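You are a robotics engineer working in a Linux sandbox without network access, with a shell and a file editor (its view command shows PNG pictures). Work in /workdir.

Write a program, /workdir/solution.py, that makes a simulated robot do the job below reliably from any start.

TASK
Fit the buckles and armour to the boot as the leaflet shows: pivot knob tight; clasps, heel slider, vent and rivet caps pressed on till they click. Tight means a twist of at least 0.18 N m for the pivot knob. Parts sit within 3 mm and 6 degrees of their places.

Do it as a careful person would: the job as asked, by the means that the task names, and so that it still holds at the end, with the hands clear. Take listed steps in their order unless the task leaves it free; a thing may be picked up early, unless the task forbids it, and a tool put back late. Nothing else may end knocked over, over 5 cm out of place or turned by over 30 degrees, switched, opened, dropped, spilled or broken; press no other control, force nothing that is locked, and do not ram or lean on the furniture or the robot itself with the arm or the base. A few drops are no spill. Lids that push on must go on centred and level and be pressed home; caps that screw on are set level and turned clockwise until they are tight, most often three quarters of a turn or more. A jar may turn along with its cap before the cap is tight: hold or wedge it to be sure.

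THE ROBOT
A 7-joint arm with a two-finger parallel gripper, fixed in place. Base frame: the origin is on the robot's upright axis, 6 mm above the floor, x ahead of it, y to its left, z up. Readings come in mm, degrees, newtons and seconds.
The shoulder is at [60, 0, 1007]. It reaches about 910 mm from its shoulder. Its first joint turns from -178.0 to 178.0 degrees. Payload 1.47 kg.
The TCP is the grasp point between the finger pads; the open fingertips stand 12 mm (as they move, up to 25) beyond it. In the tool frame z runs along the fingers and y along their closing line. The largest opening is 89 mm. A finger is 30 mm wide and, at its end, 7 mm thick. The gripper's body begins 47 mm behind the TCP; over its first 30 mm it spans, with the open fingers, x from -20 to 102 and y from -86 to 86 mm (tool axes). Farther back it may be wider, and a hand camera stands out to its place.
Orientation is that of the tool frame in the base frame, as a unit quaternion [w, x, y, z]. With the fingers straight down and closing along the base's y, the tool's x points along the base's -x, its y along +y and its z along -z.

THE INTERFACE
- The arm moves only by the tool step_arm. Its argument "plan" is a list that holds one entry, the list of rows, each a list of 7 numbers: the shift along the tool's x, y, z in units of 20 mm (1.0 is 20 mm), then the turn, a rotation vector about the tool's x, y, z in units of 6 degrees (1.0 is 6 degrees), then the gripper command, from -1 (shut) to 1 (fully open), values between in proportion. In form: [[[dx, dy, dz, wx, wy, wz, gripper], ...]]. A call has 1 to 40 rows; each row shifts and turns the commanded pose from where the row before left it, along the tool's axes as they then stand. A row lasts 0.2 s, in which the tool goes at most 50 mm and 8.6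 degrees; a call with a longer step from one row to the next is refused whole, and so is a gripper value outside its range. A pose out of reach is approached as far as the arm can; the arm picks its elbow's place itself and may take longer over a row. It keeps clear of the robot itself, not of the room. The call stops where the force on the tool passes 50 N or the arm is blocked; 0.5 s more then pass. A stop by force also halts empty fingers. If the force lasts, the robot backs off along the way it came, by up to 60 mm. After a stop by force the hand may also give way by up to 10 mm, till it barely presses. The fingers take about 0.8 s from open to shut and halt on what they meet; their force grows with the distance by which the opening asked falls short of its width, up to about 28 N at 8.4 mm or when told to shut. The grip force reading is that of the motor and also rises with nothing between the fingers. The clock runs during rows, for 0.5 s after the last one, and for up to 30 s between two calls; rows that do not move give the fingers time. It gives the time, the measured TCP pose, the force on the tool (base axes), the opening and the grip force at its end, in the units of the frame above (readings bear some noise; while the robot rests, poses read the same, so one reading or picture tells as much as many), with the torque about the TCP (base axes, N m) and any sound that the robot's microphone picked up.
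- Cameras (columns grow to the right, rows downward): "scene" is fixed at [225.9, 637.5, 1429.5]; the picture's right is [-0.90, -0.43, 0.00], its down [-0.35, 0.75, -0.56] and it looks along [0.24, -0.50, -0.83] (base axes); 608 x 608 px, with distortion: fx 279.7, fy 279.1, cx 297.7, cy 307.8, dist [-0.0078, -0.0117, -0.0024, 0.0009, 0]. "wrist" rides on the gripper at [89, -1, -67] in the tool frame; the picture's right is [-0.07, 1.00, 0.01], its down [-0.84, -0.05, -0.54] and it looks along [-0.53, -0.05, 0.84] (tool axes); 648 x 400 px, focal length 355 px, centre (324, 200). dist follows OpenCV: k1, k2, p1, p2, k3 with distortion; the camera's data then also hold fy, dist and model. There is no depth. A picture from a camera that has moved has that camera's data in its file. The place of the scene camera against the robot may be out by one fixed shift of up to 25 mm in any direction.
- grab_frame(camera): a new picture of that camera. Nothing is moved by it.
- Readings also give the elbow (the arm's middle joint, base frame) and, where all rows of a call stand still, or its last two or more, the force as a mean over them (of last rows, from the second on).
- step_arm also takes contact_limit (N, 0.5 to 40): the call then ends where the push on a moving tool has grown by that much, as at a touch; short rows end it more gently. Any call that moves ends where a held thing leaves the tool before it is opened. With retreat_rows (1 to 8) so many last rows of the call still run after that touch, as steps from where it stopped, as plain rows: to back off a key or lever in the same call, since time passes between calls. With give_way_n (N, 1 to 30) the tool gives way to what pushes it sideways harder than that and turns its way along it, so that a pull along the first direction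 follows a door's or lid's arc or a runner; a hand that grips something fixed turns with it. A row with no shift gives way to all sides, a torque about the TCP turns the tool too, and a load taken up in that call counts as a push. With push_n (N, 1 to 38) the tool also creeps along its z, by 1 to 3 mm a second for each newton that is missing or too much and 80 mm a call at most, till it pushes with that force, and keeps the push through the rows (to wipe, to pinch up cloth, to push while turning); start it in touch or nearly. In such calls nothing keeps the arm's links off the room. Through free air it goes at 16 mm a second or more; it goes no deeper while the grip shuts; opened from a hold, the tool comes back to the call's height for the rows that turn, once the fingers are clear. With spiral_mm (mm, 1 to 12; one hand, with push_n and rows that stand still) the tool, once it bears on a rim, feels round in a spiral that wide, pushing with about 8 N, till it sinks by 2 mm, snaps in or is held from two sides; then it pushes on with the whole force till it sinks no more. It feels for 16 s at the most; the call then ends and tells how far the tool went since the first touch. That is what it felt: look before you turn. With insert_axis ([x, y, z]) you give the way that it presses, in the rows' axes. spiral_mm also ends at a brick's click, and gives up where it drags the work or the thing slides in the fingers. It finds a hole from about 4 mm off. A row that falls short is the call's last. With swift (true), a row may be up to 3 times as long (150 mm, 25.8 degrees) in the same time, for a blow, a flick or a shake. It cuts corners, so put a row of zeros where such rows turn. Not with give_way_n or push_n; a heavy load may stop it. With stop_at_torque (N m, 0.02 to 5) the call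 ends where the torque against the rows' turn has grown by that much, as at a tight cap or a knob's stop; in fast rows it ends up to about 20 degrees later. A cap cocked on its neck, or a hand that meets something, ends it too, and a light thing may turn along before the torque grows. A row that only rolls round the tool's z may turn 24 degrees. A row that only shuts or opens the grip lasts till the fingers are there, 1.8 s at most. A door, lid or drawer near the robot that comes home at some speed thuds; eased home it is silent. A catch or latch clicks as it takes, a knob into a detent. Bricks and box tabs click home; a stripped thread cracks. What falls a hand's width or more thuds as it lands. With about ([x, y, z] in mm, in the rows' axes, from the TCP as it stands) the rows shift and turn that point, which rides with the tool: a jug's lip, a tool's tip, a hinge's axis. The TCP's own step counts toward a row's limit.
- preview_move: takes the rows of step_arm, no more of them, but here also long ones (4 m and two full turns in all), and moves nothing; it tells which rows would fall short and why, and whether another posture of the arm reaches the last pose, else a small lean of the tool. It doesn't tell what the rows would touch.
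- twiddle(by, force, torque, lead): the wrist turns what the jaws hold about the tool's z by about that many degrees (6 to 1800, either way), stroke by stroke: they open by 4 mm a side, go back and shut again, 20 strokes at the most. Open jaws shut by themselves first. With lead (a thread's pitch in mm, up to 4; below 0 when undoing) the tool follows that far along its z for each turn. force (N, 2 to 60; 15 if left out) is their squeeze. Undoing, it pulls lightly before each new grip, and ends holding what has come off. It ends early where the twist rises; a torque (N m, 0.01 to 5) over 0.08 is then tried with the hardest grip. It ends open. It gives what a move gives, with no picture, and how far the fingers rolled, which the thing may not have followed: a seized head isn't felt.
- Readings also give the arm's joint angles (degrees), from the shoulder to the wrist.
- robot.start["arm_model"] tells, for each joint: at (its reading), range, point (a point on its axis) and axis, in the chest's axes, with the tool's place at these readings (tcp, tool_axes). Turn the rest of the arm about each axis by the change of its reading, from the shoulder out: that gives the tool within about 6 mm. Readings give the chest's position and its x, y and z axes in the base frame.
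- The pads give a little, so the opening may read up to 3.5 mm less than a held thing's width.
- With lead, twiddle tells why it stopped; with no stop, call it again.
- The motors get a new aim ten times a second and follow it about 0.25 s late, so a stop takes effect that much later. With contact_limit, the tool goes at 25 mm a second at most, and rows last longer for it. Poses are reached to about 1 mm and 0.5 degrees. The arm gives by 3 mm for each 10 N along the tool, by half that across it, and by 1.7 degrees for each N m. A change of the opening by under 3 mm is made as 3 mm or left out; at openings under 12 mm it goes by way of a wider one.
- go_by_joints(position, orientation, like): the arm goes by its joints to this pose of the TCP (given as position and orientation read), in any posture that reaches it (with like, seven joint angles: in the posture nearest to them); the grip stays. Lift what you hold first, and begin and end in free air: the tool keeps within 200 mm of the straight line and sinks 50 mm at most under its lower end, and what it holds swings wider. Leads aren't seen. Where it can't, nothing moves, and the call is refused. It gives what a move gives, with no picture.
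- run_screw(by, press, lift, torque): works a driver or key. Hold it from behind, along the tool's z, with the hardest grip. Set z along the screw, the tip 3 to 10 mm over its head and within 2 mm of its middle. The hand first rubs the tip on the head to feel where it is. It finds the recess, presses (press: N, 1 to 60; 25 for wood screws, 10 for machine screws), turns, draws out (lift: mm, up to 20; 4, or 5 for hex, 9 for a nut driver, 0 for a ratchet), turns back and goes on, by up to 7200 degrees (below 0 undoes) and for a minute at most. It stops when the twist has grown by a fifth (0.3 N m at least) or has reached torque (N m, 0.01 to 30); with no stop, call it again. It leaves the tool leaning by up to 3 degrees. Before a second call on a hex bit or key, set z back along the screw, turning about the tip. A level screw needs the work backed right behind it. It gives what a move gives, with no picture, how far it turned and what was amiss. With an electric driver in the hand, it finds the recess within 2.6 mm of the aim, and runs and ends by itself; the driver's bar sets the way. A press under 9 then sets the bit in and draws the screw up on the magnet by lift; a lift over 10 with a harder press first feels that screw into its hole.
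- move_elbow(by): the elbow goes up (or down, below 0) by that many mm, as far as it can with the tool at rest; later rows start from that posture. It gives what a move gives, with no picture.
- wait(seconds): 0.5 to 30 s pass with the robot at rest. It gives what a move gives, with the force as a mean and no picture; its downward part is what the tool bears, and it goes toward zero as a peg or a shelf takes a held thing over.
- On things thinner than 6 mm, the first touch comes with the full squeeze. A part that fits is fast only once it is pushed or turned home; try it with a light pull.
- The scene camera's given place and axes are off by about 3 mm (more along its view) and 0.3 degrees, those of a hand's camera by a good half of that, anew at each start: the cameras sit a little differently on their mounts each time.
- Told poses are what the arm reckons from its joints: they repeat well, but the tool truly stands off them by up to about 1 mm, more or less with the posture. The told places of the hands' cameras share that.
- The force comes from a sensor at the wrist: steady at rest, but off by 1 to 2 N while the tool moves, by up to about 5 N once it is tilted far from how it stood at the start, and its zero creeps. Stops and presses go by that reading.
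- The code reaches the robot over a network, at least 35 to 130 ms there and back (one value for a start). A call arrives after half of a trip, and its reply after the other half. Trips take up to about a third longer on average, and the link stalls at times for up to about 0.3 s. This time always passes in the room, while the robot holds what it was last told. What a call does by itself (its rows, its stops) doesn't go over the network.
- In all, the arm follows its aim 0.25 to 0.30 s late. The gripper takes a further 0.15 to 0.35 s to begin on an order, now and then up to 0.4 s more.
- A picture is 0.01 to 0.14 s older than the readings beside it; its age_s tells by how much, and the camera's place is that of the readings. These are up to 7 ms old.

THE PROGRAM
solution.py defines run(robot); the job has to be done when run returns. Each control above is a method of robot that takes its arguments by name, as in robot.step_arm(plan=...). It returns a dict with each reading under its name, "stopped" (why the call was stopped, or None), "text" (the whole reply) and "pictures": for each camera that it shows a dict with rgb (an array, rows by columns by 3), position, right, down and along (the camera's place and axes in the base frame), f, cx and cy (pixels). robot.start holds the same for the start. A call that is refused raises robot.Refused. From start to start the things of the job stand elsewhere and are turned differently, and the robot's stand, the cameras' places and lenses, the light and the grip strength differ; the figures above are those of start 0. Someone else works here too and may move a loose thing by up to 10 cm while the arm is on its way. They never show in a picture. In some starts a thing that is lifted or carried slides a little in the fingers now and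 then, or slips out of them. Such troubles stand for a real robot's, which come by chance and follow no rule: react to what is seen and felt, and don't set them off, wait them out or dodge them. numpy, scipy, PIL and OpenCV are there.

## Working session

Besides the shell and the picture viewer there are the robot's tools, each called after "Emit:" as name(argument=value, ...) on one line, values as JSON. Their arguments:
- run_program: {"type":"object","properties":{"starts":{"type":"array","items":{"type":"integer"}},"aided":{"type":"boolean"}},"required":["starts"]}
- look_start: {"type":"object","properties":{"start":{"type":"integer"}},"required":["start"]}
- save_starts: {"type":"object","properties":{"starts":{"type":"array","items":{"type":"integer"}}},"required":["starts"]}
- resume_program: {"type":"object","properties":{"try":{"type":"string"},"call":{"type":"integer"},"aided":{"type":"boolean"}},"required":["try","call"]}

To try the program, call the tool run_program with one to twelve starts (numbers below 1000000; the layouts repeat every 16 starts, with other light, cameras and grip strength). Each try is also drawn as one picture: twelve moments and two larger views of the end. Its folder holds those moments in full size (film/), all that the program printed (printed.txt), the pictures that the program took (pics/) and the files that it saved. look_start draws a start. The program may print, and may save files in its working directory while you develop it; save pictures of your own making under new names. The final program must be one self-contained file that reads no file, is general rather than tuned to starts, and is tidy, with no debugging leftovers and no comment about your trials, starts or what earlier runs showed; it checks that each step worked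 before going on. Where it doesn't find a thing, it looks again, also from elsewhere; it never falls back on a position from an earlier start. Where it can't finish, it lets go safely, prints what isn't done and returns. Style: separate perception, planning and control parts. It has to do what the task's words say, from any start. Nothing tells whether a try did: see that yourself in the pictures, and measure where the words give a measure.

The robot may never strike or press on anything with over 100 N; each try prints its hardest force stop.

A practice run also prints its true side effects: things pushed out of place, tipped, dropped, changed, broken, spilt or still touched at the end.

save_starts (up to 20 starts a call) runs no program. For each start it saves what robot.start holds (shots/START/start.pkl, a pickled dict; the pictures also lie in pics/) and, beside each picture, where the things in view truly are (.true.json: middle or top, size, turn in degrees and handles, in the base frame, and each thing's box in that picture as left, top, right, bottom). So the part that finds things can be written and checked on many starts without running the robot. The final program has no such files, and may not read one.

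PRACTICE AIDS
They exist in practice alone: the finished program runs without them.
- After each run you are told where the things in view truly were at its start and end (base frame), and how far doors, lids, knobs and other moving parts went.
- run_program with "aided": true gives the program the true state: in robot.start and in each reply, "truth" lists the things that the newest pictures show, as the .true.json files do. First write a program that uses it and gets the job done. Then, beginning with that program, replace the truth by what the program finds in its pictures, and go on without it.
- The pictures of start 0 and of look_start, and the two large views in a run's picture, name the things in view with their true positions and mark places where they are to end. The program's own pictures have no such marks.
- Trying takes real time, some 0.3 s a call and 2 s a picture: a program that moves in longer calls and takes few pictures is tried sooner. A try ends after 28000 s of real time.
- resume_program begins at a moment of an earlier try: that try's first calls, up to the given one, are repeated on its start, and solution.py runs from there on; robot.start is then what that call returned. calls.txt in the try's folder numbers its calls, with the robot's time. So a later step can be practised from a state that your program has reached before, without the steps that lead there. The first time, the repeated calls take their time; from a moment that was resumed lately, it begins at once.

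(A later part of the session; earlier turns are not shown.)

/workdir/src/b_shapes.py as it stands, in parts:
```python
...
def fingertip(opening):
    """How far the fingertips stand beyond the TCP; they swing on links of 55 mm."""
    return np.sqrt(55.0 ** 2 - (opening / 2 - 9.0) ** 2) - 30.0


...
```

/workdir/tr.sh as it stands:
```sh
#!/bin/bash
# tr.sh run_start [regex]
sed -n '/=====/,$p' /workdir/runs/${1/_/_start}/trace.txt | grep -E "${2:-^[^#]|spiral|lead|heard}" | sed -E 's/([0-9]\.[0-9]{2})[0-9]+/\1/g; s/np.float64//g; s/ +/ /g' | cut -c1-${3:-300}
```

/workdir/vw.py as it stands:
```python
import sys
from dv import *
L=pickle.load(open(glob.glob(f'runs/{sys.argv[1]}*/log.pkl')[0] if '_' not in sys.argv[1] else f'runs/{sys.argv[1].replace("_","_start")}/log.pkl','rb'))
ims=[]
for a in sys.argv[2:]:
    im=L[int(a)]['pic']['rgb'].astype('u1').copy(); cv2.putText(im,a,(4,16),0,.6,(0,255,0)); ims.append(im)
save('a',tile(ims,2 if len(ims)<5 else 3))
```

```bash
cd /workdir
./tr.sh 013_2 '^(==|seat|press|screw|TROU|move|truth)|lead' 200 | tr '\n' ' ' | sed 's/=====/\n/g'; ./tr.sh 013_16 '^#' 200 | grep -B7 -A1 -E '^#382|left the tool' | grep -v pic;  ./tr.sh 013_2 '^#' 200 | grep -B4  -E 'left the tool' | grep -v pic
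```

```text
 ratchet strap seat [ 0.46 0.33 -7.58] [ 0.2 0.1 -0.4] press [ 0.4 -0.37 -0.28] [ 0.4 -0.1 -0.2] truth [0.24 0.9 0.43] -89.97 
 ratchet strap seat [ 0.72 0.12 -0.83] [ 0.4 0.2 -0.1] truth [-0.29 0.6 0.43] -89.97 
 ratchet strap seat [-0.03 -0.36 -7.85] [ 0.3 0.3 -0.2] press [-0.14 -0.17 -0.95] [ 0.3 -0.1 0.2] truth [0.59 0.43 0.43] -89.97 
 buckle frame seat [ 0.32 -0.14 -3.39] [ 0.4 -0.2 -0.4] press [-0.32 -0.16 -0.59] [0.5 0.8 0.1] truth [-0.87 0.12 0.86] -89.97 
 buckle frame seat [ 0.05 0.11 -2.9 ] [-0.1 0. 0.2] press [-0.07 0.4 -0.8 ] [-5. 8.2 6.6] truth [ 0.01 -0.05 0.86] -89.97 
 buckle frame seat [ 0.64 0.14 -0.91] [ 1.4 1.7 -0.4] truth [0.13 0.42 0.86] -89.97 
 buckle clasp move Grasp(yaw=(180.0), along=0.0, width=(16.08), spare=16.0, tilt=-22, lean=(0.0), doubt=(2.2)) seat [ 0.76 -0.56 -2.96] [1. 1.7 0.2] press [ 0.28 -0.32 -1.46] [-1.8 -1.1 -0.9] truth [ 0.22 -0.89 1.71] 272.02 
 buckle clasp move Grasp(yaw=(0.0), along=0.0, width=(16.08), spare=16.0, tilt=45, lean=(0.0), doubt=(4.5)) seat [ 0.31 -0.41 -3.33] [0.6 1.4 0.3] press [ 0.38 -0.47 -1.63] [ 0.3 0.5 -0.2] truth [-0.01 0.05 1.71] 92.02 
 buckle clasp move Grasp(yaw=(0.0), along=(-14.19), width=(16.08), spare=16.0, tilt=52, lean=(0.0), doubt=(6.61)) seat [ 0.86 0.42 -3.29] [2.3 1.7 0. ] press [ 0.62 0.08 -1.99] [1.6 1.4 0. ] truth [0.13 0.42 1.71] -90.97 
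 ankle pad move Grasp(yaw=345, along=0.0, width=(45.42), spare=16.0, tilt=-22, lean=(0.0), doubt=(2.2)) TROUBLE 'NoneType' object has no attribute 'kind' TROUBLE it was not found 
 ankle guard seat [-0.37 0.25 -1.05] [0.1 0.5 0.6] truth [-0.58 0.62 -1.56] 0.02 
 pivot knob seat [-0.52 -0.13 -6.68] [0.6 0.4 0.3] #553 f/run 0 {'by': 1800, 'force': 20, 'torque': 0.26, 'lead': 1.0} [554.4, 287.7, 898.6] F [0.6, 0.1, 0.3] w 38.3 0.0 [42, 23, -14, 98, 6, 59, 162] fingers rolled: 1060.0 | strokes: 7 screw [ 0.55 -0.3 -5.08] [0.3 0.1 0.2] truth [0.32 0.56 4.03] -16.97 
 air vent seat [-0.1 0.2 -1.97] [0.7 0.3 0.4] press [-0.73 0.33 -0.57] [ 0.8 0.4 -0.1] truth [-0.03 -0.05 0.98] 270.02 
 heel slider move Grasp(yaw=(0.0), along=0.0, width=(28.38), spare=16.0, tilt=22, lean=(0.0), doubt=(2.2)) seat [-0.37 0.07 -5.18] [ 2.3 -0.5 0.5] press [-0.61 1.33 -0.88] [-0.2 -2.2 1.8] truth [0.31 0.1 0.32] -90.97 
 toe slider seat [ -0.37 -0.03 -15.99] [ 0.6 -0.1 0.6] press [-2.46 -0.09 -0.9 ] [ 0.3 -0.4 1.1] truth [0.58 0.23 0.59] -89.97 
 rivet cap move Grasp(yaw=15, along=0.0, width=(14.76), spare=16.0, tilt=12, lean=(0.0), doubt=(1.20)) seat [ 0.37 0.68 -2.08] [2.5 2.4 0.1] press [1.79 0.46 0.03] [-1. 0. 2.9] 
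 rivet cap seat [-0.03 0.55 -5.03] [0.6 0. 0.5] press [-0.74 1.34 1.06] [0.8 0. 0.2] truth [0.09 0.43 1.04] -11.97 #375 take/go 1 [602.0, 39.1, 759.1] F [-0.1, 0.2, -0.5] w 64.3 0.0 [4, 31, 0, 111, 0, 38, -11] 
#376 take/set_opening 1 [602.0, 39.2, 759.0] F [-0.2, 0.1, -0.4] w 46.4 28.3 [4, 31, 0, 111, 0, 38, -11] 
#378 rise/go 7 [601.3, 39.9, 930.9] F [0.1, 0.3, -0.6] w 46.4 27.1 [4, 16, 0, 103, 0, 61, -11] 
#379 travel/go 7 [535.7, 305.3, 931.1] F [-0.3, 0.2, -0.3] w 46.4 27.1 [27, 20, 7, 97, -3, 63, 51] 
#380 fit/go 1 [536.0, 306.0, 908.8] F [0.5, 0.1, 0.1] w 46.4 27.9 [27, 21, 6, 99, -3, 60, 51] 
#382 fit/go 1 [535.0, 304.4, 903.2] F [0.0, 0.2, -0.3] w 46.4 27.3 [27, 21, 6, 100, -3, 59, 51] 
#383 fit/feel 33 {'contact_limit': 8.0} [535.3, 309.8, 894.0] F [0.4, 0.7, -0.1] w 14.4 28.0 [27, 22, 7, 100, -3, 57, 51] stopped in row 11: the held thing left the tool
#384 run/fit 0 {'seconds': 0.5} [535.4, 309.8, 894.0] F [0.2, 0.5, -0.1] w 14.4 28.0 [27, 22, 7, 100, -3, 58, 51] 
--
#479 take/go 1 [739.4, 312.1, 783.7] F [-0.2, -0.6, -0.9] w 44.9 0.1 [26, 62, -2, 56, 0, 50, 5] 
#480 take/go 6 {'contact_limit': 4.0} [743.5, 313.5, 765.2] F [-0.3, -0.3, -0.4] w 44.9 0.1 [26, 65, -2, 53, 0, 50, 5] 
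#481 take/feel 9 {'contact_limit': 2.5} [744.1, 314.1, 761.1] F [-0.4, -0.5, -0.1] w 44.9 0.4 [26, 66, -2, 53, 0, 50, 5] stopped in row 6: touch
#482 take/go 1 [742.5, 313.4, 762.9] F [-0.2, -0.2, -0.9] w 44.9 0.1 [26, 65, -2, 54, 0, 49, 5] 
#483 take/set_opening 1 [742.9, 313.4, 763.2] F [-0.1, -0.3, -0.5] w 29.2 27.7 [26, 65, -2, 54, 0, 49, 5] 
#485 rise/go 7 [734.6, 310.7, 884.2] F [-0.3, -0.1, -0.6] w 0.0 22.4 [26, 53, -1, 54, 0, 60, 5] stopped in row 6: the held thing left the tool
#486 run/set_opening 1 [734.8, 310.6, 884.0] F [-0.1, -0.3, -0.6] w 60.0 0.1 [26, 54, -1, 54, 0, 61, 5] 
#347 take/go 1 [567.6, 57.6, 784.4] F [0.0, 0.1, 0.2] w 61.1 0.1 [6, 37, -3, 94, 9, 70, 14] 
#348 take/go 6 {'contact_limit': 4.0} [559.1, 60.0, 764.3] F [0.0, 0.2, 0.1] w 61.1 0.0 [6, 38, -3, 97, 9, 67, 13] 
#349 take/feel 10 {'contact_limit': 2.5} [559.6, 59.8, 759.7] F [-0.1, 0.4, 0.3] w 61.1 0.0 [6, 38, -3, 97, 9, 66, 13] stopped in row 7: touch
#350 take/go 1 [559.2, 59.4, 763.5] F [0.2, 0.5, -0.1] w 61.1 0.0 [6, 38, -3, 97, 10, 66, 13] 
#351 take/set_opening 1 [559.3, 59.9, 763.9] F [0.9, 1.2, 1.7] w 9.9 0.0 [6, 38, -3, 97, 10, 67, 13] stopped in row 1: the held thing left the tool
```

View /workdir/runs/013_start16/film.png

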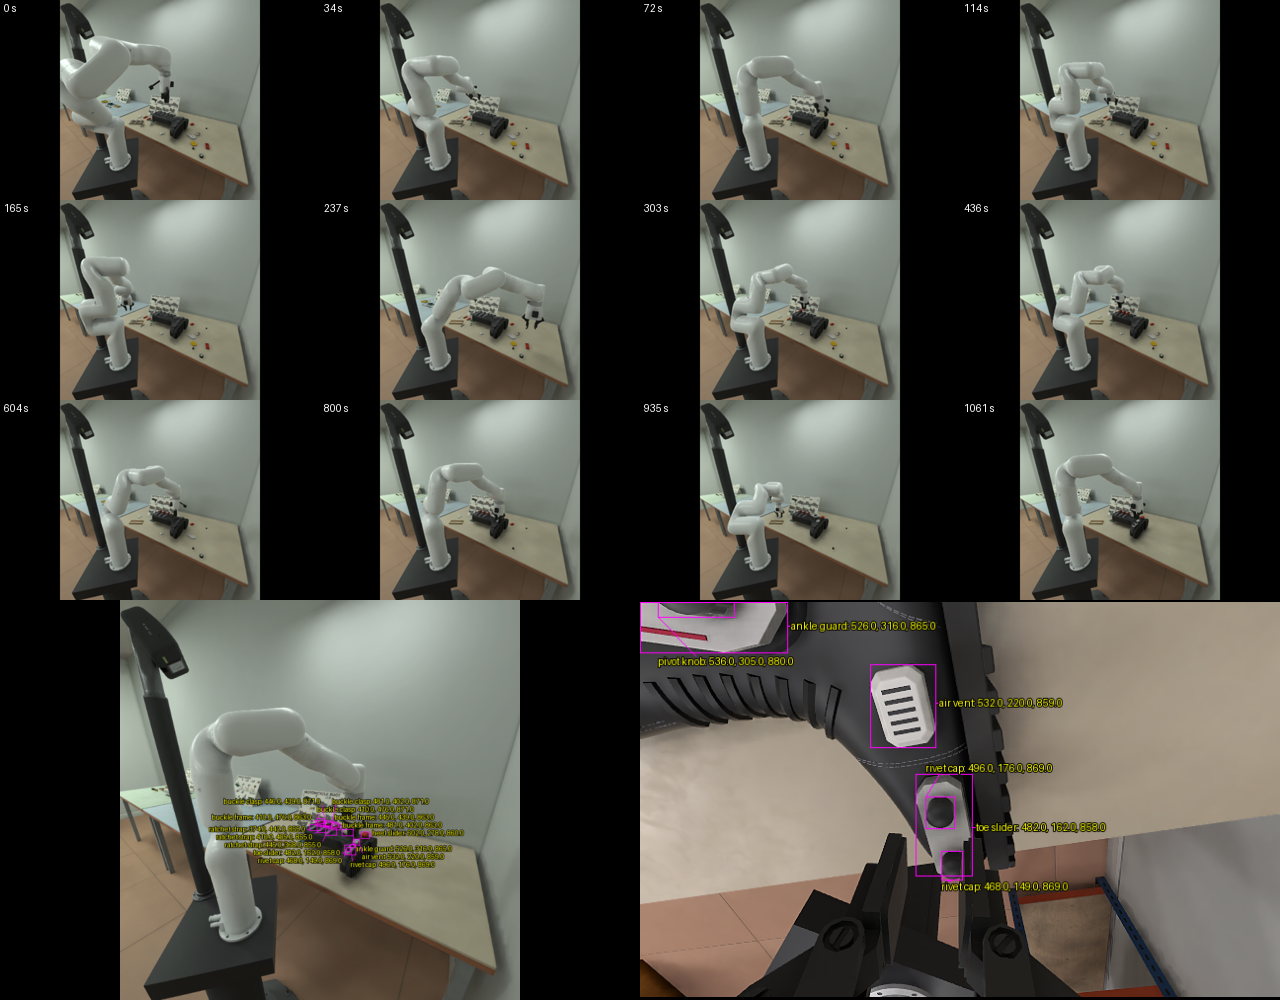

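```bash
cd /workdir && ls && wc -l src/*.py && cat build.py
```

```text
P0.npy
Q.npy
build.py
dv.py
ed.py
hull.npy
kin.py
lib0.py
pics
runs
shots
sol.py
solution.py
src
start0
t1.py
t10.py
t11.py
t12.py
t13.py
t2.py
t3.py
t4.py
t5.py
t6.py
t7.py
t8.py
t9.py
tr.sh
v
vw.py
x1.py
x2.py
x3.py
x_log.py
  118 src/a_head.py
  194 src/b_shapes.py
  104 src/c1_view.py
  161 src/c2_boot.py
  275 src/c3_parts.py
  301 src/d_plan.py
  102 src/e1_arm.py
  126 src/e2_look.py
  116 src/e3_job.py
 1497 total
import sys,glob
def build(extra=(),out='solution.py'):
    s=''.join(open(f).read() for f in sorted(glob.glob('/workdir/src/*.py')))
    for e in extra: s+='\n\n'+open(e).read()
    open('/workdir/'+out,'w').write(s.rstrip('\n')+'\n')
if __name__=='__main__': build(sys.argv[1:]); build((),'sol.py')
```

```bash
cd /workdir && cat src/a_head.py src/b_shapes.py
```

```text
"""Fits the buckles and the armour to the motorcycle boot, in the leaflet's order.

Lengths are in mm, angles in degrees and forces in newtons. The file has five parts:
geometry, the shapes of the kit and the hand, perception, planning and control.
"""
from dataclasses import dataclass, field, replace
from functools import cached_property
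from itertools import combinations, product

import cv2
import numpy as np
from scipy.optimize import least_squares
from scipy.spatial import cKDTree
from scipy.spatial.transform import Rotation

# ======================================================================================
# Geometry
# ======================================================================================

UP = np.array([0.0, 0.0, 1.0])
FLAT = np.array([1.0, 1.0, 0.0])


def norm(v):
    return np.linalg.norm(v, axis=-1)


def unit(v):
    return v / np.maximum(norm(v), 1e-9)[..., None]


def wrap(angle, period=360.0):
    return (angle + period / 2) % period - period / 2


def heading(angle):
    return np.array([np.cos(np.radians(angle)), np.sin(np.radians(angle)), 0.0])


def bearing(v):
    return float(np.degrees(np.arctan2(v[1], v[0])))


def turn(x=0.0, y=0.0, z=0.0):
    """The matrix of a rotation vector."""
    return Rotation.from_rotvec([x, y, z], degrees=True).as_matrix()


def turn_vector(matrix):
    return Rotation.from_matrix(matrix).as_rotvec(degrees=True)


def at_height(xy, z):
    xy = np.asarray(xy, float)[..., :2]
    return np.concatenate([xy, np.full(xy.shape[:-1] + (1,), float(z))], -1)


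def grid(*axes):
    """All combinations of the given values, one a row."""
    return np.stack(np.meshgrid(*axes, indexing="ij"), -1).reshape(-1, len(axes)).astype(float)


def span(reach, step):
    """Steps to both sides of zero."""
    count = int(reach / step + 1e-6)
    return np.arange(-count, count + 1) * float(step)


class Pose:
    """A frame: its origin p and the matrix R, whose columns are its axes."""

    def __init__(self, p=(0.0, 0.0, 0.0), R=None):
        self.p = np.array(p, float)
        self.R = np.eye(3) if R is None else np.array(R, float)

    def __call__(self, points):
        return np.asarray(points, float) @ self.R.T + self.p

    def __matmul__(self, other):
        return Pose(self(other.p), self.R @ other.R)

    def inverse(self):
        return Pose(-self.p @ self.R, self.R.T)

    def shifted(self, by):
        return Pose(self.p + by, self.R)

    def lifted(self, by):
        return self.shifted(by * UP)

    def at_height(self, z):
        return Pose(at_height(self.p, z), self.R)

    def towards(self, other, share):
        move = self.inverse() @ other
        return self @ Pose(share * move.p, turn(*(share * turn_vector(move.R))))

    def angle_to(self, other):
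        return float(norm(turn_vector(self.R.T @ other.R)))

    @property
    def yaw(self):
        return bearing(self.R[:, 0])


def level(point, yaw=0.0):
    return Pose(point, turn(z=yaw))


def small_move(six):
    return Pose(six[:3], turn(*six[3:]))


def hand_axes(yaw, tilt=0.0):
    """Fingers down, the camera's side towards yaw, the fingers swung that way by tilt."""
    return turn(z=yaw) @ np.diag([1.0, -1.0, -1.0]) @ turn(y=tilt)


# ======================================================================================
# Shapes: the kit at its drawing size, and the hand
# ======================================================================================

# The boot's frame lies on the table under the pivot stud, x towards the sole, y to the heel.
SEAT = 122.0
BUCKLE_ROWS = (-218.0, -165.0, -112.0)
PINS = np.array([[x, y, 132.4] for x in BUCKLE_ROWS for y in (42, 14)] + [
    [-40, 0, 138.6], [0, 0, 146.4], [66, 42, 128.6], [66, 18, 128.6],
    [60, -55, 127.5], [60, -73, 127.5], [67, -122, 139.2], [67, -162, 139.2]])
PIN_RADIUS, PIN_FLAT, PIN_BEVEL = 3.0, 2.1, 1.2
BOOT_OUTLINE = [(-265, -66), (-110, -54), (-30, -61), (3, -84), (25, -128), (40, -180), (55, -207),
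                (103, -219), (112, -205), (114, -22), (126, -10), (122, 76), (88, 77), (84, 70),
                (40, 67), (0, 58), (-45, 58), (-165, 78), (-250, 84)]
BOOT_CROWN = [(-263, -46), (-110, -38), (-30, -40), (12, -64), (38, -108), (52, -165), (62, -185),
              (100, -190), (110, -185), (112, -22), (122, -8), (122, 62), (88, 62), (84, 52),
              (40, 48), (0, 40), (-45, 40), (-165, 64), (-251, 68)]
TOE_PROP = [(18, -165), (95, -165), (95, -105), (18, -105)]
HOLDER_POST = [(-322, -15), (-262, -15), (-256, 26), (-322, 26)]
HOLDER_FOOT = [(-328, -43), (-272, -43), (-272, 52), (-328, 52)]
BOOT_FLANK = np.mean([BOOT_OUTLINE, BOOT_CROWN], axis=0)
FIXTURE = ((BOOT_CROWN, 0, 20), (BOOT_FLANK, 20, 38), (BOOT_OUTLINE, 37, 88), (BOOT_FLANK, 88, 106),
           (BOOT_CROWN, 106, 119), (HOLDER_POST, 0, 86), (HOLDER_FOOT, 0, 12), (TOE_PROP, 0, 14))


def disc(radius, x=0.0, corners=24):
    return np.array([[x, 0.0] + radius * heading(360.0 * k / corners)[:2] for k in range(corners)])


def oblong(length, width, cut=0.0, x=0.0, y=0.0):
    """A rectangle's outline, anticlockwise, with its corners cut off."""
    a, b = length / 2, width / 2
    half = [(a, b - cut), (a - cut, b), (cut - a, b), (-a, b - cut)] if cut else [(a, b), (-a, b)]
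    return np.vstack([half, np.negative(half)]) + [x, y]


def prism(outline, height):
    return [at_height(outline, 0.0), at_height(outline, height)]


def bevelled(length, width, cut, shoulder, height, bevel):
    top = oblong(length - 2 * bevel, width - 2 * bevel, cut - 0.5 * bevel)
    return prism(oblong(length, width, cut), shoulder) + [at_height(top, height)]


def turned(*profile):
    return [at_height(disc(radius), z) for radius, z in profile]


def holes(xs, z, radius=3.4):
    return [at_height(disc(radius, x, 12), z) for x in xs]


def slots(count, pitch, length, width, z):
    return [at_height(oblong(width, length, x=(k - (count - 1) / 2) * pitch), z) for k in range(count)]


@dataclass(eq=False)
class Shape:
    """A convex solid lofted through rings, lying on z = 0, with dark marks that face up."""

    rings: list
    marks: list = field(default_factory=list)
    period: float = 180.0    # the turn after which it looks the same; zero if it is round

    @cached_property
    def corners(self):
        return np.vstack(self.rings)

    @cached_property
    def size(self):
        return np.ptp(self.corners, axis=0)

    @cached_property
    def centre(self):
        return self.corners.min(0) + self.size / 2

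    @cached_property
    def edges(self):
        """Points on the edges, their directions, both faces' normals, and flags: sharp, mark."""
        rings = np.array(self.rings)
        ahead = np.roll(rings, -1, axis=1)
        sides = unit(np.cross(ahead[:-1] - rings[:-1], rings[1:] - rings[:-1]))
        lid = np.broadcast_to(unit(rings[-1].mean(0) - rings[0].mean(0)), rings[:1].shape)
        faces = np.concatenate([-lid, sides, lid])
        lines = []
        for i, k in np.ndindex(rings.shape[:2]):
            sharp = faces[i, k] @ faces[i + 1, k] < 0.8
            lines.append((rings[i, k], ahead[i, k], faces[i, k], faces[i + 1, k], sharp, False))
            if i:
                lines.append((rings[i - 1, k], rings[i, k], faces[i, k - 1], faces[i, k], False, False))
        for mark in self.marks:
            lines += [(a, b, UP, UP, True, True) for a, b in zip(mark, np.roll(mark, -1, axis=0))
                      if len(mark) > 4 or norm(b - a) > 3]
        rows = []
        for a, b, *rest in lines:
            count = max(1, round(norm(b - a) / 2.0))
            rows += [(a + (b - a) * (k + 0.5) / count, unit(b - a), *rest) for k in range(count)]
        return [np.array(column) for column in zip(*rows)]


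def mirrored(half):
    return np.array(half + [(x, -y) for x, y in half[::-1] if y])


@dataclass(eq=False)
class Kind:
    """A sort of part: how it looks, where it is gripped and how it is fastened."""

    name: str
    shape: Shape
    colour: str
    fastening: str = "laid"    # laid, pressed or screwed
    grip_x: float = 0.0        # where along the part the fingers take it
    grip_z: float = 1.2        # how far over its underside the fingertips end
    rest_z: float = 0.0        # how far over the table it is kept


STRAP_OUTLINE = mirrored([(49, 5), (44, 9), (-37, 9), (-48, 5)])
GUARD_OUTLINE = mirrored([(27, 0), (21.8, 15.9), (8.3, 25.7), (-8.5, 25.7), (-52.5, 10.5), (-56.8, 0)])

STRAP = Kind("ratchet strap", Shape(prism(STRAP_OUTLINE, 5), holes([38], 5, 3.4), 360), "grey",
             grip_x=16.0, grip_z=0.8, rest_z=11.6)
FRAME = Kind("buckle frame", Shape(prism(oblong(58, 25), 11),
                                   [at_height(oblong(53, 20.2), 11), *holes([-14, 14], 3, 3.0)]), "red")
CLASP = Kind("buckle clasp", Shape(bevelled(50, 17, 2.5, 13, 16, 2.4), slots(7, 5, 10, 1.7, 16.2)),
             "grey", "pressed", grip_z=7.5)
PAD = Kind("ankle pad", Shape(prism(disc(24, corners=48), 8), holes([0], 7.4, 3.3), 0), "yellow")
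GUARD = Kind("ankle guard", Shape(prism(GUARD_OUTLINE, 8), holes([-40, 0], 8, 3.6), 360), "white")
KNOB = Kind("pivot knob", Shape(turned((13.5, 0), (13.5, 11.7), (7.1, 14)),
                                [at_height(disc(7.1)[::-1], 14)], 0), "black", "screwed", grip_z=3.5)
VENT = Kind("air vent", Shape(bevelled(38, 26, 5, 9.5, 12.3, 3), slots(5, 5, 14, 2, 12.5)),
            "white", "pressed")
HEEL = Kind("heel slider", Shape(bevelled(46, 30, 5, 9.3, 13.7, 3.5)), "red", "pressed")
TOE = Kind("toe slider", Shape(prism(oblong(72, 27, 7), 11), holes([-20, 20], 10, 3.5)), "white")
CAP = Kind("rivet cap", Shape(turned((7.8, 0), (7.8, 9), (4.5, 11.3)), period=0), "black", "pressed")
KINDS = (STRAP, FRAME, CLASP, PAD, GUARD, KNOB, VENT, HEEL, TOE, CAP)

# The leaflet's steps: each part with its place on the boot.
STEPS = (
    *[(STRAP, level([x, -24, SEAT], 90)) for x in BUCKLE_ROWS],
    *[(FRAME, level([x, 28, SEAT + 5], 90)) for x in BUCKLE_ROWS],
    *[(CLASP, level([x, 28, SEAT + 9], 90)) for x in BUCKLE_ROWS],
    (PAD, level([0, 0, SEAT])),
    (GUARD, level([0, 0, SEAT + 8])),
    (KNOB, level([0, 0, SEAT + 16])),
    (VENT, level([60, -64, SEAT], 90)),
    (HEEL, level([66, 30, SEAT], 90)),
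    (TOE, level([67, -142, SEAT], 90)),
    *[(CAP, level([67, y, SEAT + 11])) for y in (-162, -122)],
)

SHOULDER = np.array([60.0, 0.0, 1007.0])
WRIST_BEHIND, WRIST_ASIDE = 247.0, 76.0    # from the TCP to the middle of the wrist
WRIST_REACH = (225.0, 636.0)               # from the shoulder to the middle of the wrist
WRIST_RADIUS = 60.0
FULL_OPENING = 88.8
FINGER_HALF_WIDTH, FINGER_THICKNESS = 15.0, 7.0


def fingertip(opening):
    """How far the fingertips stand beyond the TCP; they swing on links of 55 mm."""
    return np.sqrt(55.0 ** 2 - (opening / 2 - 9.0) ** 2) - 30.0


def lowest_tip(pose, opening):
    """The height of the fingertips' lowest corner."""
    half = opening / 2 + FINGER_THICKNESS
    return pose(grid([-FINGER_HALF_WIDTH, FINGER_HALF_WIDTH], [-half, half], [fingertip(opening)]))[:, 2].min()


def finger_outlines(opening):
    """Corners of the space that each finger hides from the wrist camera, in the tool frame."""
    half, tip = opening / 2, fingertip(opening)
    section = np.vstack([grid([-16, 16], [half - 0.5, half + 8], [tip + 0.5]),
                         grid([-16, 16], [half - 0.5, half + 16], [tip - 12, tip - 70])])
    return [section, section * [1, -1, 1]]


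def hand_boxes(opening):
    """The hand as boxes in the tool frame, each given by two opposite corners."""
    half, tip = opening / 2, fingertip(opening)
    knuckle = 57.0 + 0.65 * half
    finger = np.array([[[-15, half, tip - 20], [15, half + 9, tip]],
                       [[-17, half, tip - 65], [17, half + 15, tip - 20]]])
    body = [[[-18, -half - 32, -50], [18, half + 32, tip - 55]],
            [[-21, -knuckle, -105], [21, knuckle, -47]],
            [[-40, -57, -260], [40, 57, -78]],
            [[-66, -48, -135], [-30, 48, -80]],
            [[30, -10, -135], [75, 10, -85]],
            [[66, -26, -108], [114, 26, -58]]]
    return np.vstack([finger, finger * [1, -1, 1], body])
```

```bash
cd /workdir && cat src/c1_view.py src/c2_boot.py
```

```text
# ======================================================================================
# Perception: pictures
# ======================================================================================


def sample(image, pixels):
    """The image's values at any array of pixel places, zero outside it."""
    flat = np.clip(pixels.reshape(-1, 2), -100, 4000).astype(np.float32)
    count = len(flat)
    rows = np.pad(flat, ((0, 512 - count % 512), (0, 0))).reshape(-1, 512, 2)
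    values = cv2.remap(image, rows, None, cv2.INTER_LINEAR)
    values = values.reshape((-1,) + image.shape[2:])[:count]
    return values.reshape(pixels.shape[:-1] + image.shape[2:])


def blur(image, sigma):
    return cv2.GaussianBlur(image, (0, 0), sigma)


def slopes(image):
    return (cv2.Scharr(image, cv2.CV_32F, 1, 0, scale=1 / 32),
            cv2.Scharr(image, cv2.CV_32F, 0, 1, scale=1 / 32))


def peaks(score, apart, least, most):
    """Rows and columns of the highest local maxima."""
    top = cv2.dilate(score, np.ones((2 * apart + 1,) * 2, np.uint8))
    rows, columns = np.nonzero((score >= top) & (score > least))
    order = np.argsort(-score[rows, columns])[:most]
    return rows[order], columns[order]


def told_camera(picture):
    axes = np.column_stack([picture["right"], picture["down"], picture["along"]])
    return Pose(picture["position"], Rotation.from_matrix(axes).as_matrix())


class View:
    """A picture with its camera and, for the wrist camera, the hand's pose and opening."""

    def __init__(self, picture, tool=None, opening=None, correction=Pose()):
        self.rgb = np.asarray(picture["rgb"], np.float32)
        self.focal = float(picture["f"])
        self.middle = np.array([picture["cx"], picture["cy"]], float)
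        self.told = told_camera(picture)
        self.camera = self.told @ correction
        self.tool, self.opening = tool, opening
        self._gradients = {}

    def project(self, points):
        local = (points - self.camera.p) @ self.camera.R
        return self.middle + self.focal * local[..., :2] / np.maximum(local[..., 2:], 1.0)

    def rays(self, pixels):
        return at_height((pixels - self.middle) / self.focal, 1.0) @ self.camera.R.T

    def on_plane(self, pixels, z):
        rays = self.rays(pixels)
        return self.camera.p + rays * (z - self.camera.p[2]) / np.minimum(rays[..., 2:], -0.05)

    def pixel_size(self, point):
        return float((point - self.camera.p) @ self.camera.R[:, 2]) / self.focal

    @cached_property
    def tone(self):
        """Logarithmic colours, in which a contrast is the same in light and in shade."""
        return np.log(self.rgb + 20.0)

    def gradient(self, sigma):
        """The colours' slopes against the brightness around."""
        if sigma not in self._gradients:
            around = blur(self.rgb, 3.0) + 20.0
            self._gradients[sigma] = [slope / around for slope in slopes(blur(self.rgb, sigma))]
        return self._gradients[sigma]

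    @cached_property
    def clear(self):
        """One where the picture shows the room, zero at its rim and on the fingers."""
        mask = np.zeros(self.rgb.shape[:2], np.float32)
        mask[3:-3, 3:-3] = 1.0
        if self.tool is not None:
            for corners in finger_outlines(self.opening):
                hull = cv2.convexHull(self.project(self.tool(corners)).astype(np.float32))
                cv2.fillConvexPoly(mask, np.round(hull).astype(np.int32), 0.0)
        return mask

    def sees(self, points):
        return sample(self.clear, self.project(points)) > 0.99

    def plan(self, z, centre=None, reach=420.0, step=1.0):
        """The picture as seen from straight above on a level plane: places, tones, validity."""
        rows, columns = self.rgb.shape[:2]
        if centre is None:
            centre = self.on_plane(self.middle, z)
        corners = self.on_plane(grid([0, columns], [0, rows]), z)
        low = np.maximum(corners.min(0), centre - reach)
        high = np.maximum(np.minimum(corners.max(0), centre + reach), low + 8 * step)
        xs, ys = (np.arange(low[i], high[i], step) for i in (0, 1))
        places = at_height(np.stack(np.meshgrid(xs, ys), -1), z)
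        pixels = self.project(places)
        smooth = blur(self.tone, np.clip(0.4 * step / max(self.pixel_size(centre), 0.1), 0.3, 3))
        return places, sample(smooth, pixels), sample(self.clear, pixels) > 0.99


# ======================================================================================
# Perception: the boot
# ======================================================================================


def dark_places(scene):
    """Where the fixed camera shows something large and dark within reach, best first."""
    z = SHOULDER[2] - 190.0
    axis = span(1000, 10)
    places = at_height(np.stack(np.meshgrid(axis, axis), -1) + SHOULDER[:2], z)
    seen = scene.sees(places)
    bright = sample(scene.rgb, scene.project(places)).max(-1)
    if not seen.any():
        return []
    dark = (seen & (bright < 0.5 * np.median(bright[seen]))).astype(np.float32)
    distance = norm((places - SHOULDER) * FLAT)
    score = (blur(dark, 6) - blur(dark, 18)) * ((distance > 400) & (distance < 780))
    return list(places[peaks(score, 20, 0.1, 4)])


def bright_dots(view, z):
    """Places on a level plane of small bright spots with dark surroundings."""
    places, tone, valid = view.plan(z)
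    grey = tone.mean(-1)
    gx, gy = slopes(blur(grey, 2.0))
    (xx, xy), yy = slopes(gx), slopes(gy)[1]
    roundness = -(xx + yy) / 2 - np.hypot((xx - yy) / 2, xy)
    valid = cv2.erode(valid.astype(np.uint8), np.ones((9, 9), np.uint8)) > 0
    if not valid.any():
        return np.zeros((0, 3))
    around = cv2.morphologyEx(blur(grey, 1.0), cv2.MORPH_OPEN, np.ones((11, 11), np.uint8))
    dark = cv2.dilate(around, np.ones((9, 9), np.uint8)) < np.percentile(grey[valid], 85) - 0.2
    return places[peaks(roundness * (dark & valid), 5, 0.006, 60)]


def match_pins(view, z):
    """Recognises the boot by its pattern of pins; gives their pixels by pin number."""
    dots = bright_dots(view, z)
    if len(dots) < 7:
        return {}
    seen, model = dots[:, :2] @ [1, 1j], PINS[:, :2] @ [1, 1j]
    tree = cKDTree(dots[:, :2])
    first, second = np.nonzero(~np.eye(len(seen), dtype=bool))
    best, best_score = {}, 5.5
    for i, j in combinations(range(len(model)), 2):
        if abs(model[j] - model[i]) < 100:
            continue
        factor = (seen[second] - seen[first]) / (model[j] - model[i])
        keep = (abs(factor) > 0.75) & (abs(factor) < 1.3)
        if not keep.any():
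            continue
        placed = seen[first[keep], None] + factor[keep, None] * (model - model[i])
        miss, index = tree.query(np.stack([placed.real, placed.imag], -1))
        score = np.clip(1 - (miss / 6.0) ** 2, 0, None).sum(1)
        k = score.argmax()
        if score[k] > best_score:
            best_score = score[k]
            best = {int(n): view.project(dots[index[k, n]]) for n in np.nonzero(miss[k] < 6)[0]}
    return best


def measure_pin(view, top, scale, reach):
    """The pixel of a pin's top near where it is expected, or None.

    A head with free shades on its flat, its bevel and its shank is slid over the picture.
    """
    size = view.pixel_size(top)
    around = top + grid([-5, 5], [-5, 5], [0])
    if size <= 0 or not view.sees(around).all():
        return None
    middle = view.project(top)
    pixels = middle + grid(*[span(6 * scale / size, 1)] * 2)
    flat, bevel = (view.on_plane(pixels, top[2] - d)[:, :2] - top[:2] for d in (0, PIN_BEVEL * scale))
    keep = norm(bevel) < PIN_RADIUS * scale + max(1.3, 2.5 * size)
    pixels, flat, bevel = pixels[keep], flat[keep], bevel[keep]
    run = bevel - flat
    depth = np.clip(-(bevel * run).sum(1) / np.maximum((run * run).sum(1), 1e-9), 0, 5)

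    def within(offsets, radius):
        return 0.5 + 0.5 * np.tanh((radius * scale - norm(offsets)) / (0.8 * size))

    on_flat = within(flat, PIN_FLAT)
    on_head = np.maximum(on_flat, within(bevel, PIN_RADIUS))
    on_shank = np.maximum(within(bevel + depth[:, None] * run, PIN_RADIUS) - on_head, 0)
    angle = np.arctan2(flat[:, 1], flat[:, 0])
    waves = [np.ones(len(angle))] + [f(k * angle) for k in (1, 2) for f in (np.cos, np.sin)]
    shades = [waves[0], on_flat, on_shank + 1e-6] + [(on_head - on_flat) * w for w in waves]
    basis = np.linalg.qr(np.column_stack(shades))[0]
    grey = blur(view.tone.mean(-1), 0.5)
    shift = np.zeros(2)
    for limit, step in ((reach / size, 0.6), (0.6, 0.1)):
        shifts = shift + grid(*[span(limit, step)] * 2)
        patches = sample(grey, pixels + shifts[:, None]).astype(float)
        patches -= patches.mean(1, keepdims=True)
        contrast = patches @ on_flat / on_flat.sum()
        explained = ((patches @ basis) ** 2).sum(1) / ((patches ** 2).sum(1) + 0.002 * len(pixels))
        explained *= contrast > 0.08
        shift = shifts[explained.argmax()]
    return middle + shift if explained.max() > 0.7 else None


@dataclass
class Boot:
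    """The boot's frame and the size of the whole kit against its drawing."""

    pose: Pose
    scale: float

    def place(self, points):
        return self.pose(np.asarray(points, float) * self.scale)

    def local(self, points):
        return self.pose.inverse()(points) / self.scale

    @property
    def pins(self):
        return self.place(PINS)

    @property
    def table(self):
        return float(self.pose.p[2])

    def measure(self, view, reach, numbers=range(len(PINS))):
        found = {n: measure_pin(view, self.pins[n], self.scale, reach) for n in numbers}
        return {n: pixel for n, pixel in found.items() if pixel is not None}


def rough_boot(view, pins, z):
    """The boot from one picture, were its pins at the height z."""
    numbers = list(pins)
    seen = view.on_plane(np.array(list(pins.values())), z)[:, :2] @ [1, 1j]
    model = np.column_stack([PINS[numbers, :2] @ [1, 1j], np.ones(len(numbers))])
    factor, origin = np.linalg.lstsq(model, seen, rcond=None)[0]
    foot = z - abs(factor) * PINS[numbers, 2].mean()
    return Boot(level([origin.real, origin.imag, foot], np.angle(factor, deg=True)), abs(factor))


def adjust_boot(boot, sightings):
    """Fits the boot and the wrist camera's mounting error to pins seen in several views."""
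    def unpack(x):
        return Boot(boot.pose @ level(x[:3], x[3]), boot.scale + x[4] / 100), small_move(x[5:11])

    def misses(x):
        guess, correction = unpack(x)
        found = []
        for (view, pins), sway in zip(sightings, x[11:].reshape(-1, 3)):
            view.camera = (view.told @ correction).shifted(sway)
            found.append(view.project(guess.pins[list(pins)]) - list(pins.values()))
        return np.vstack(found)

    sightings = [(view, pins) for view, pins in sightings if pins]
    spread = np.r_[[200.0] * 5, [1.7] * 3, [0.2] * 3, [0.2] * 3 * len(sightings)]
    fit = least_squares(lambda x: np.r_[misses(x).ravel() / 0.3, x / spread],
                        np.zeros(len(spread)), loss="soft_l1", f_scale=2.0)
    error = float(np.median(norm(misses(fit.x))))
    boot, correction = unpack(fit.x)
    for view, _ in sightings:
        view.camera = view.told @ correction
    return boot, correction, error
```

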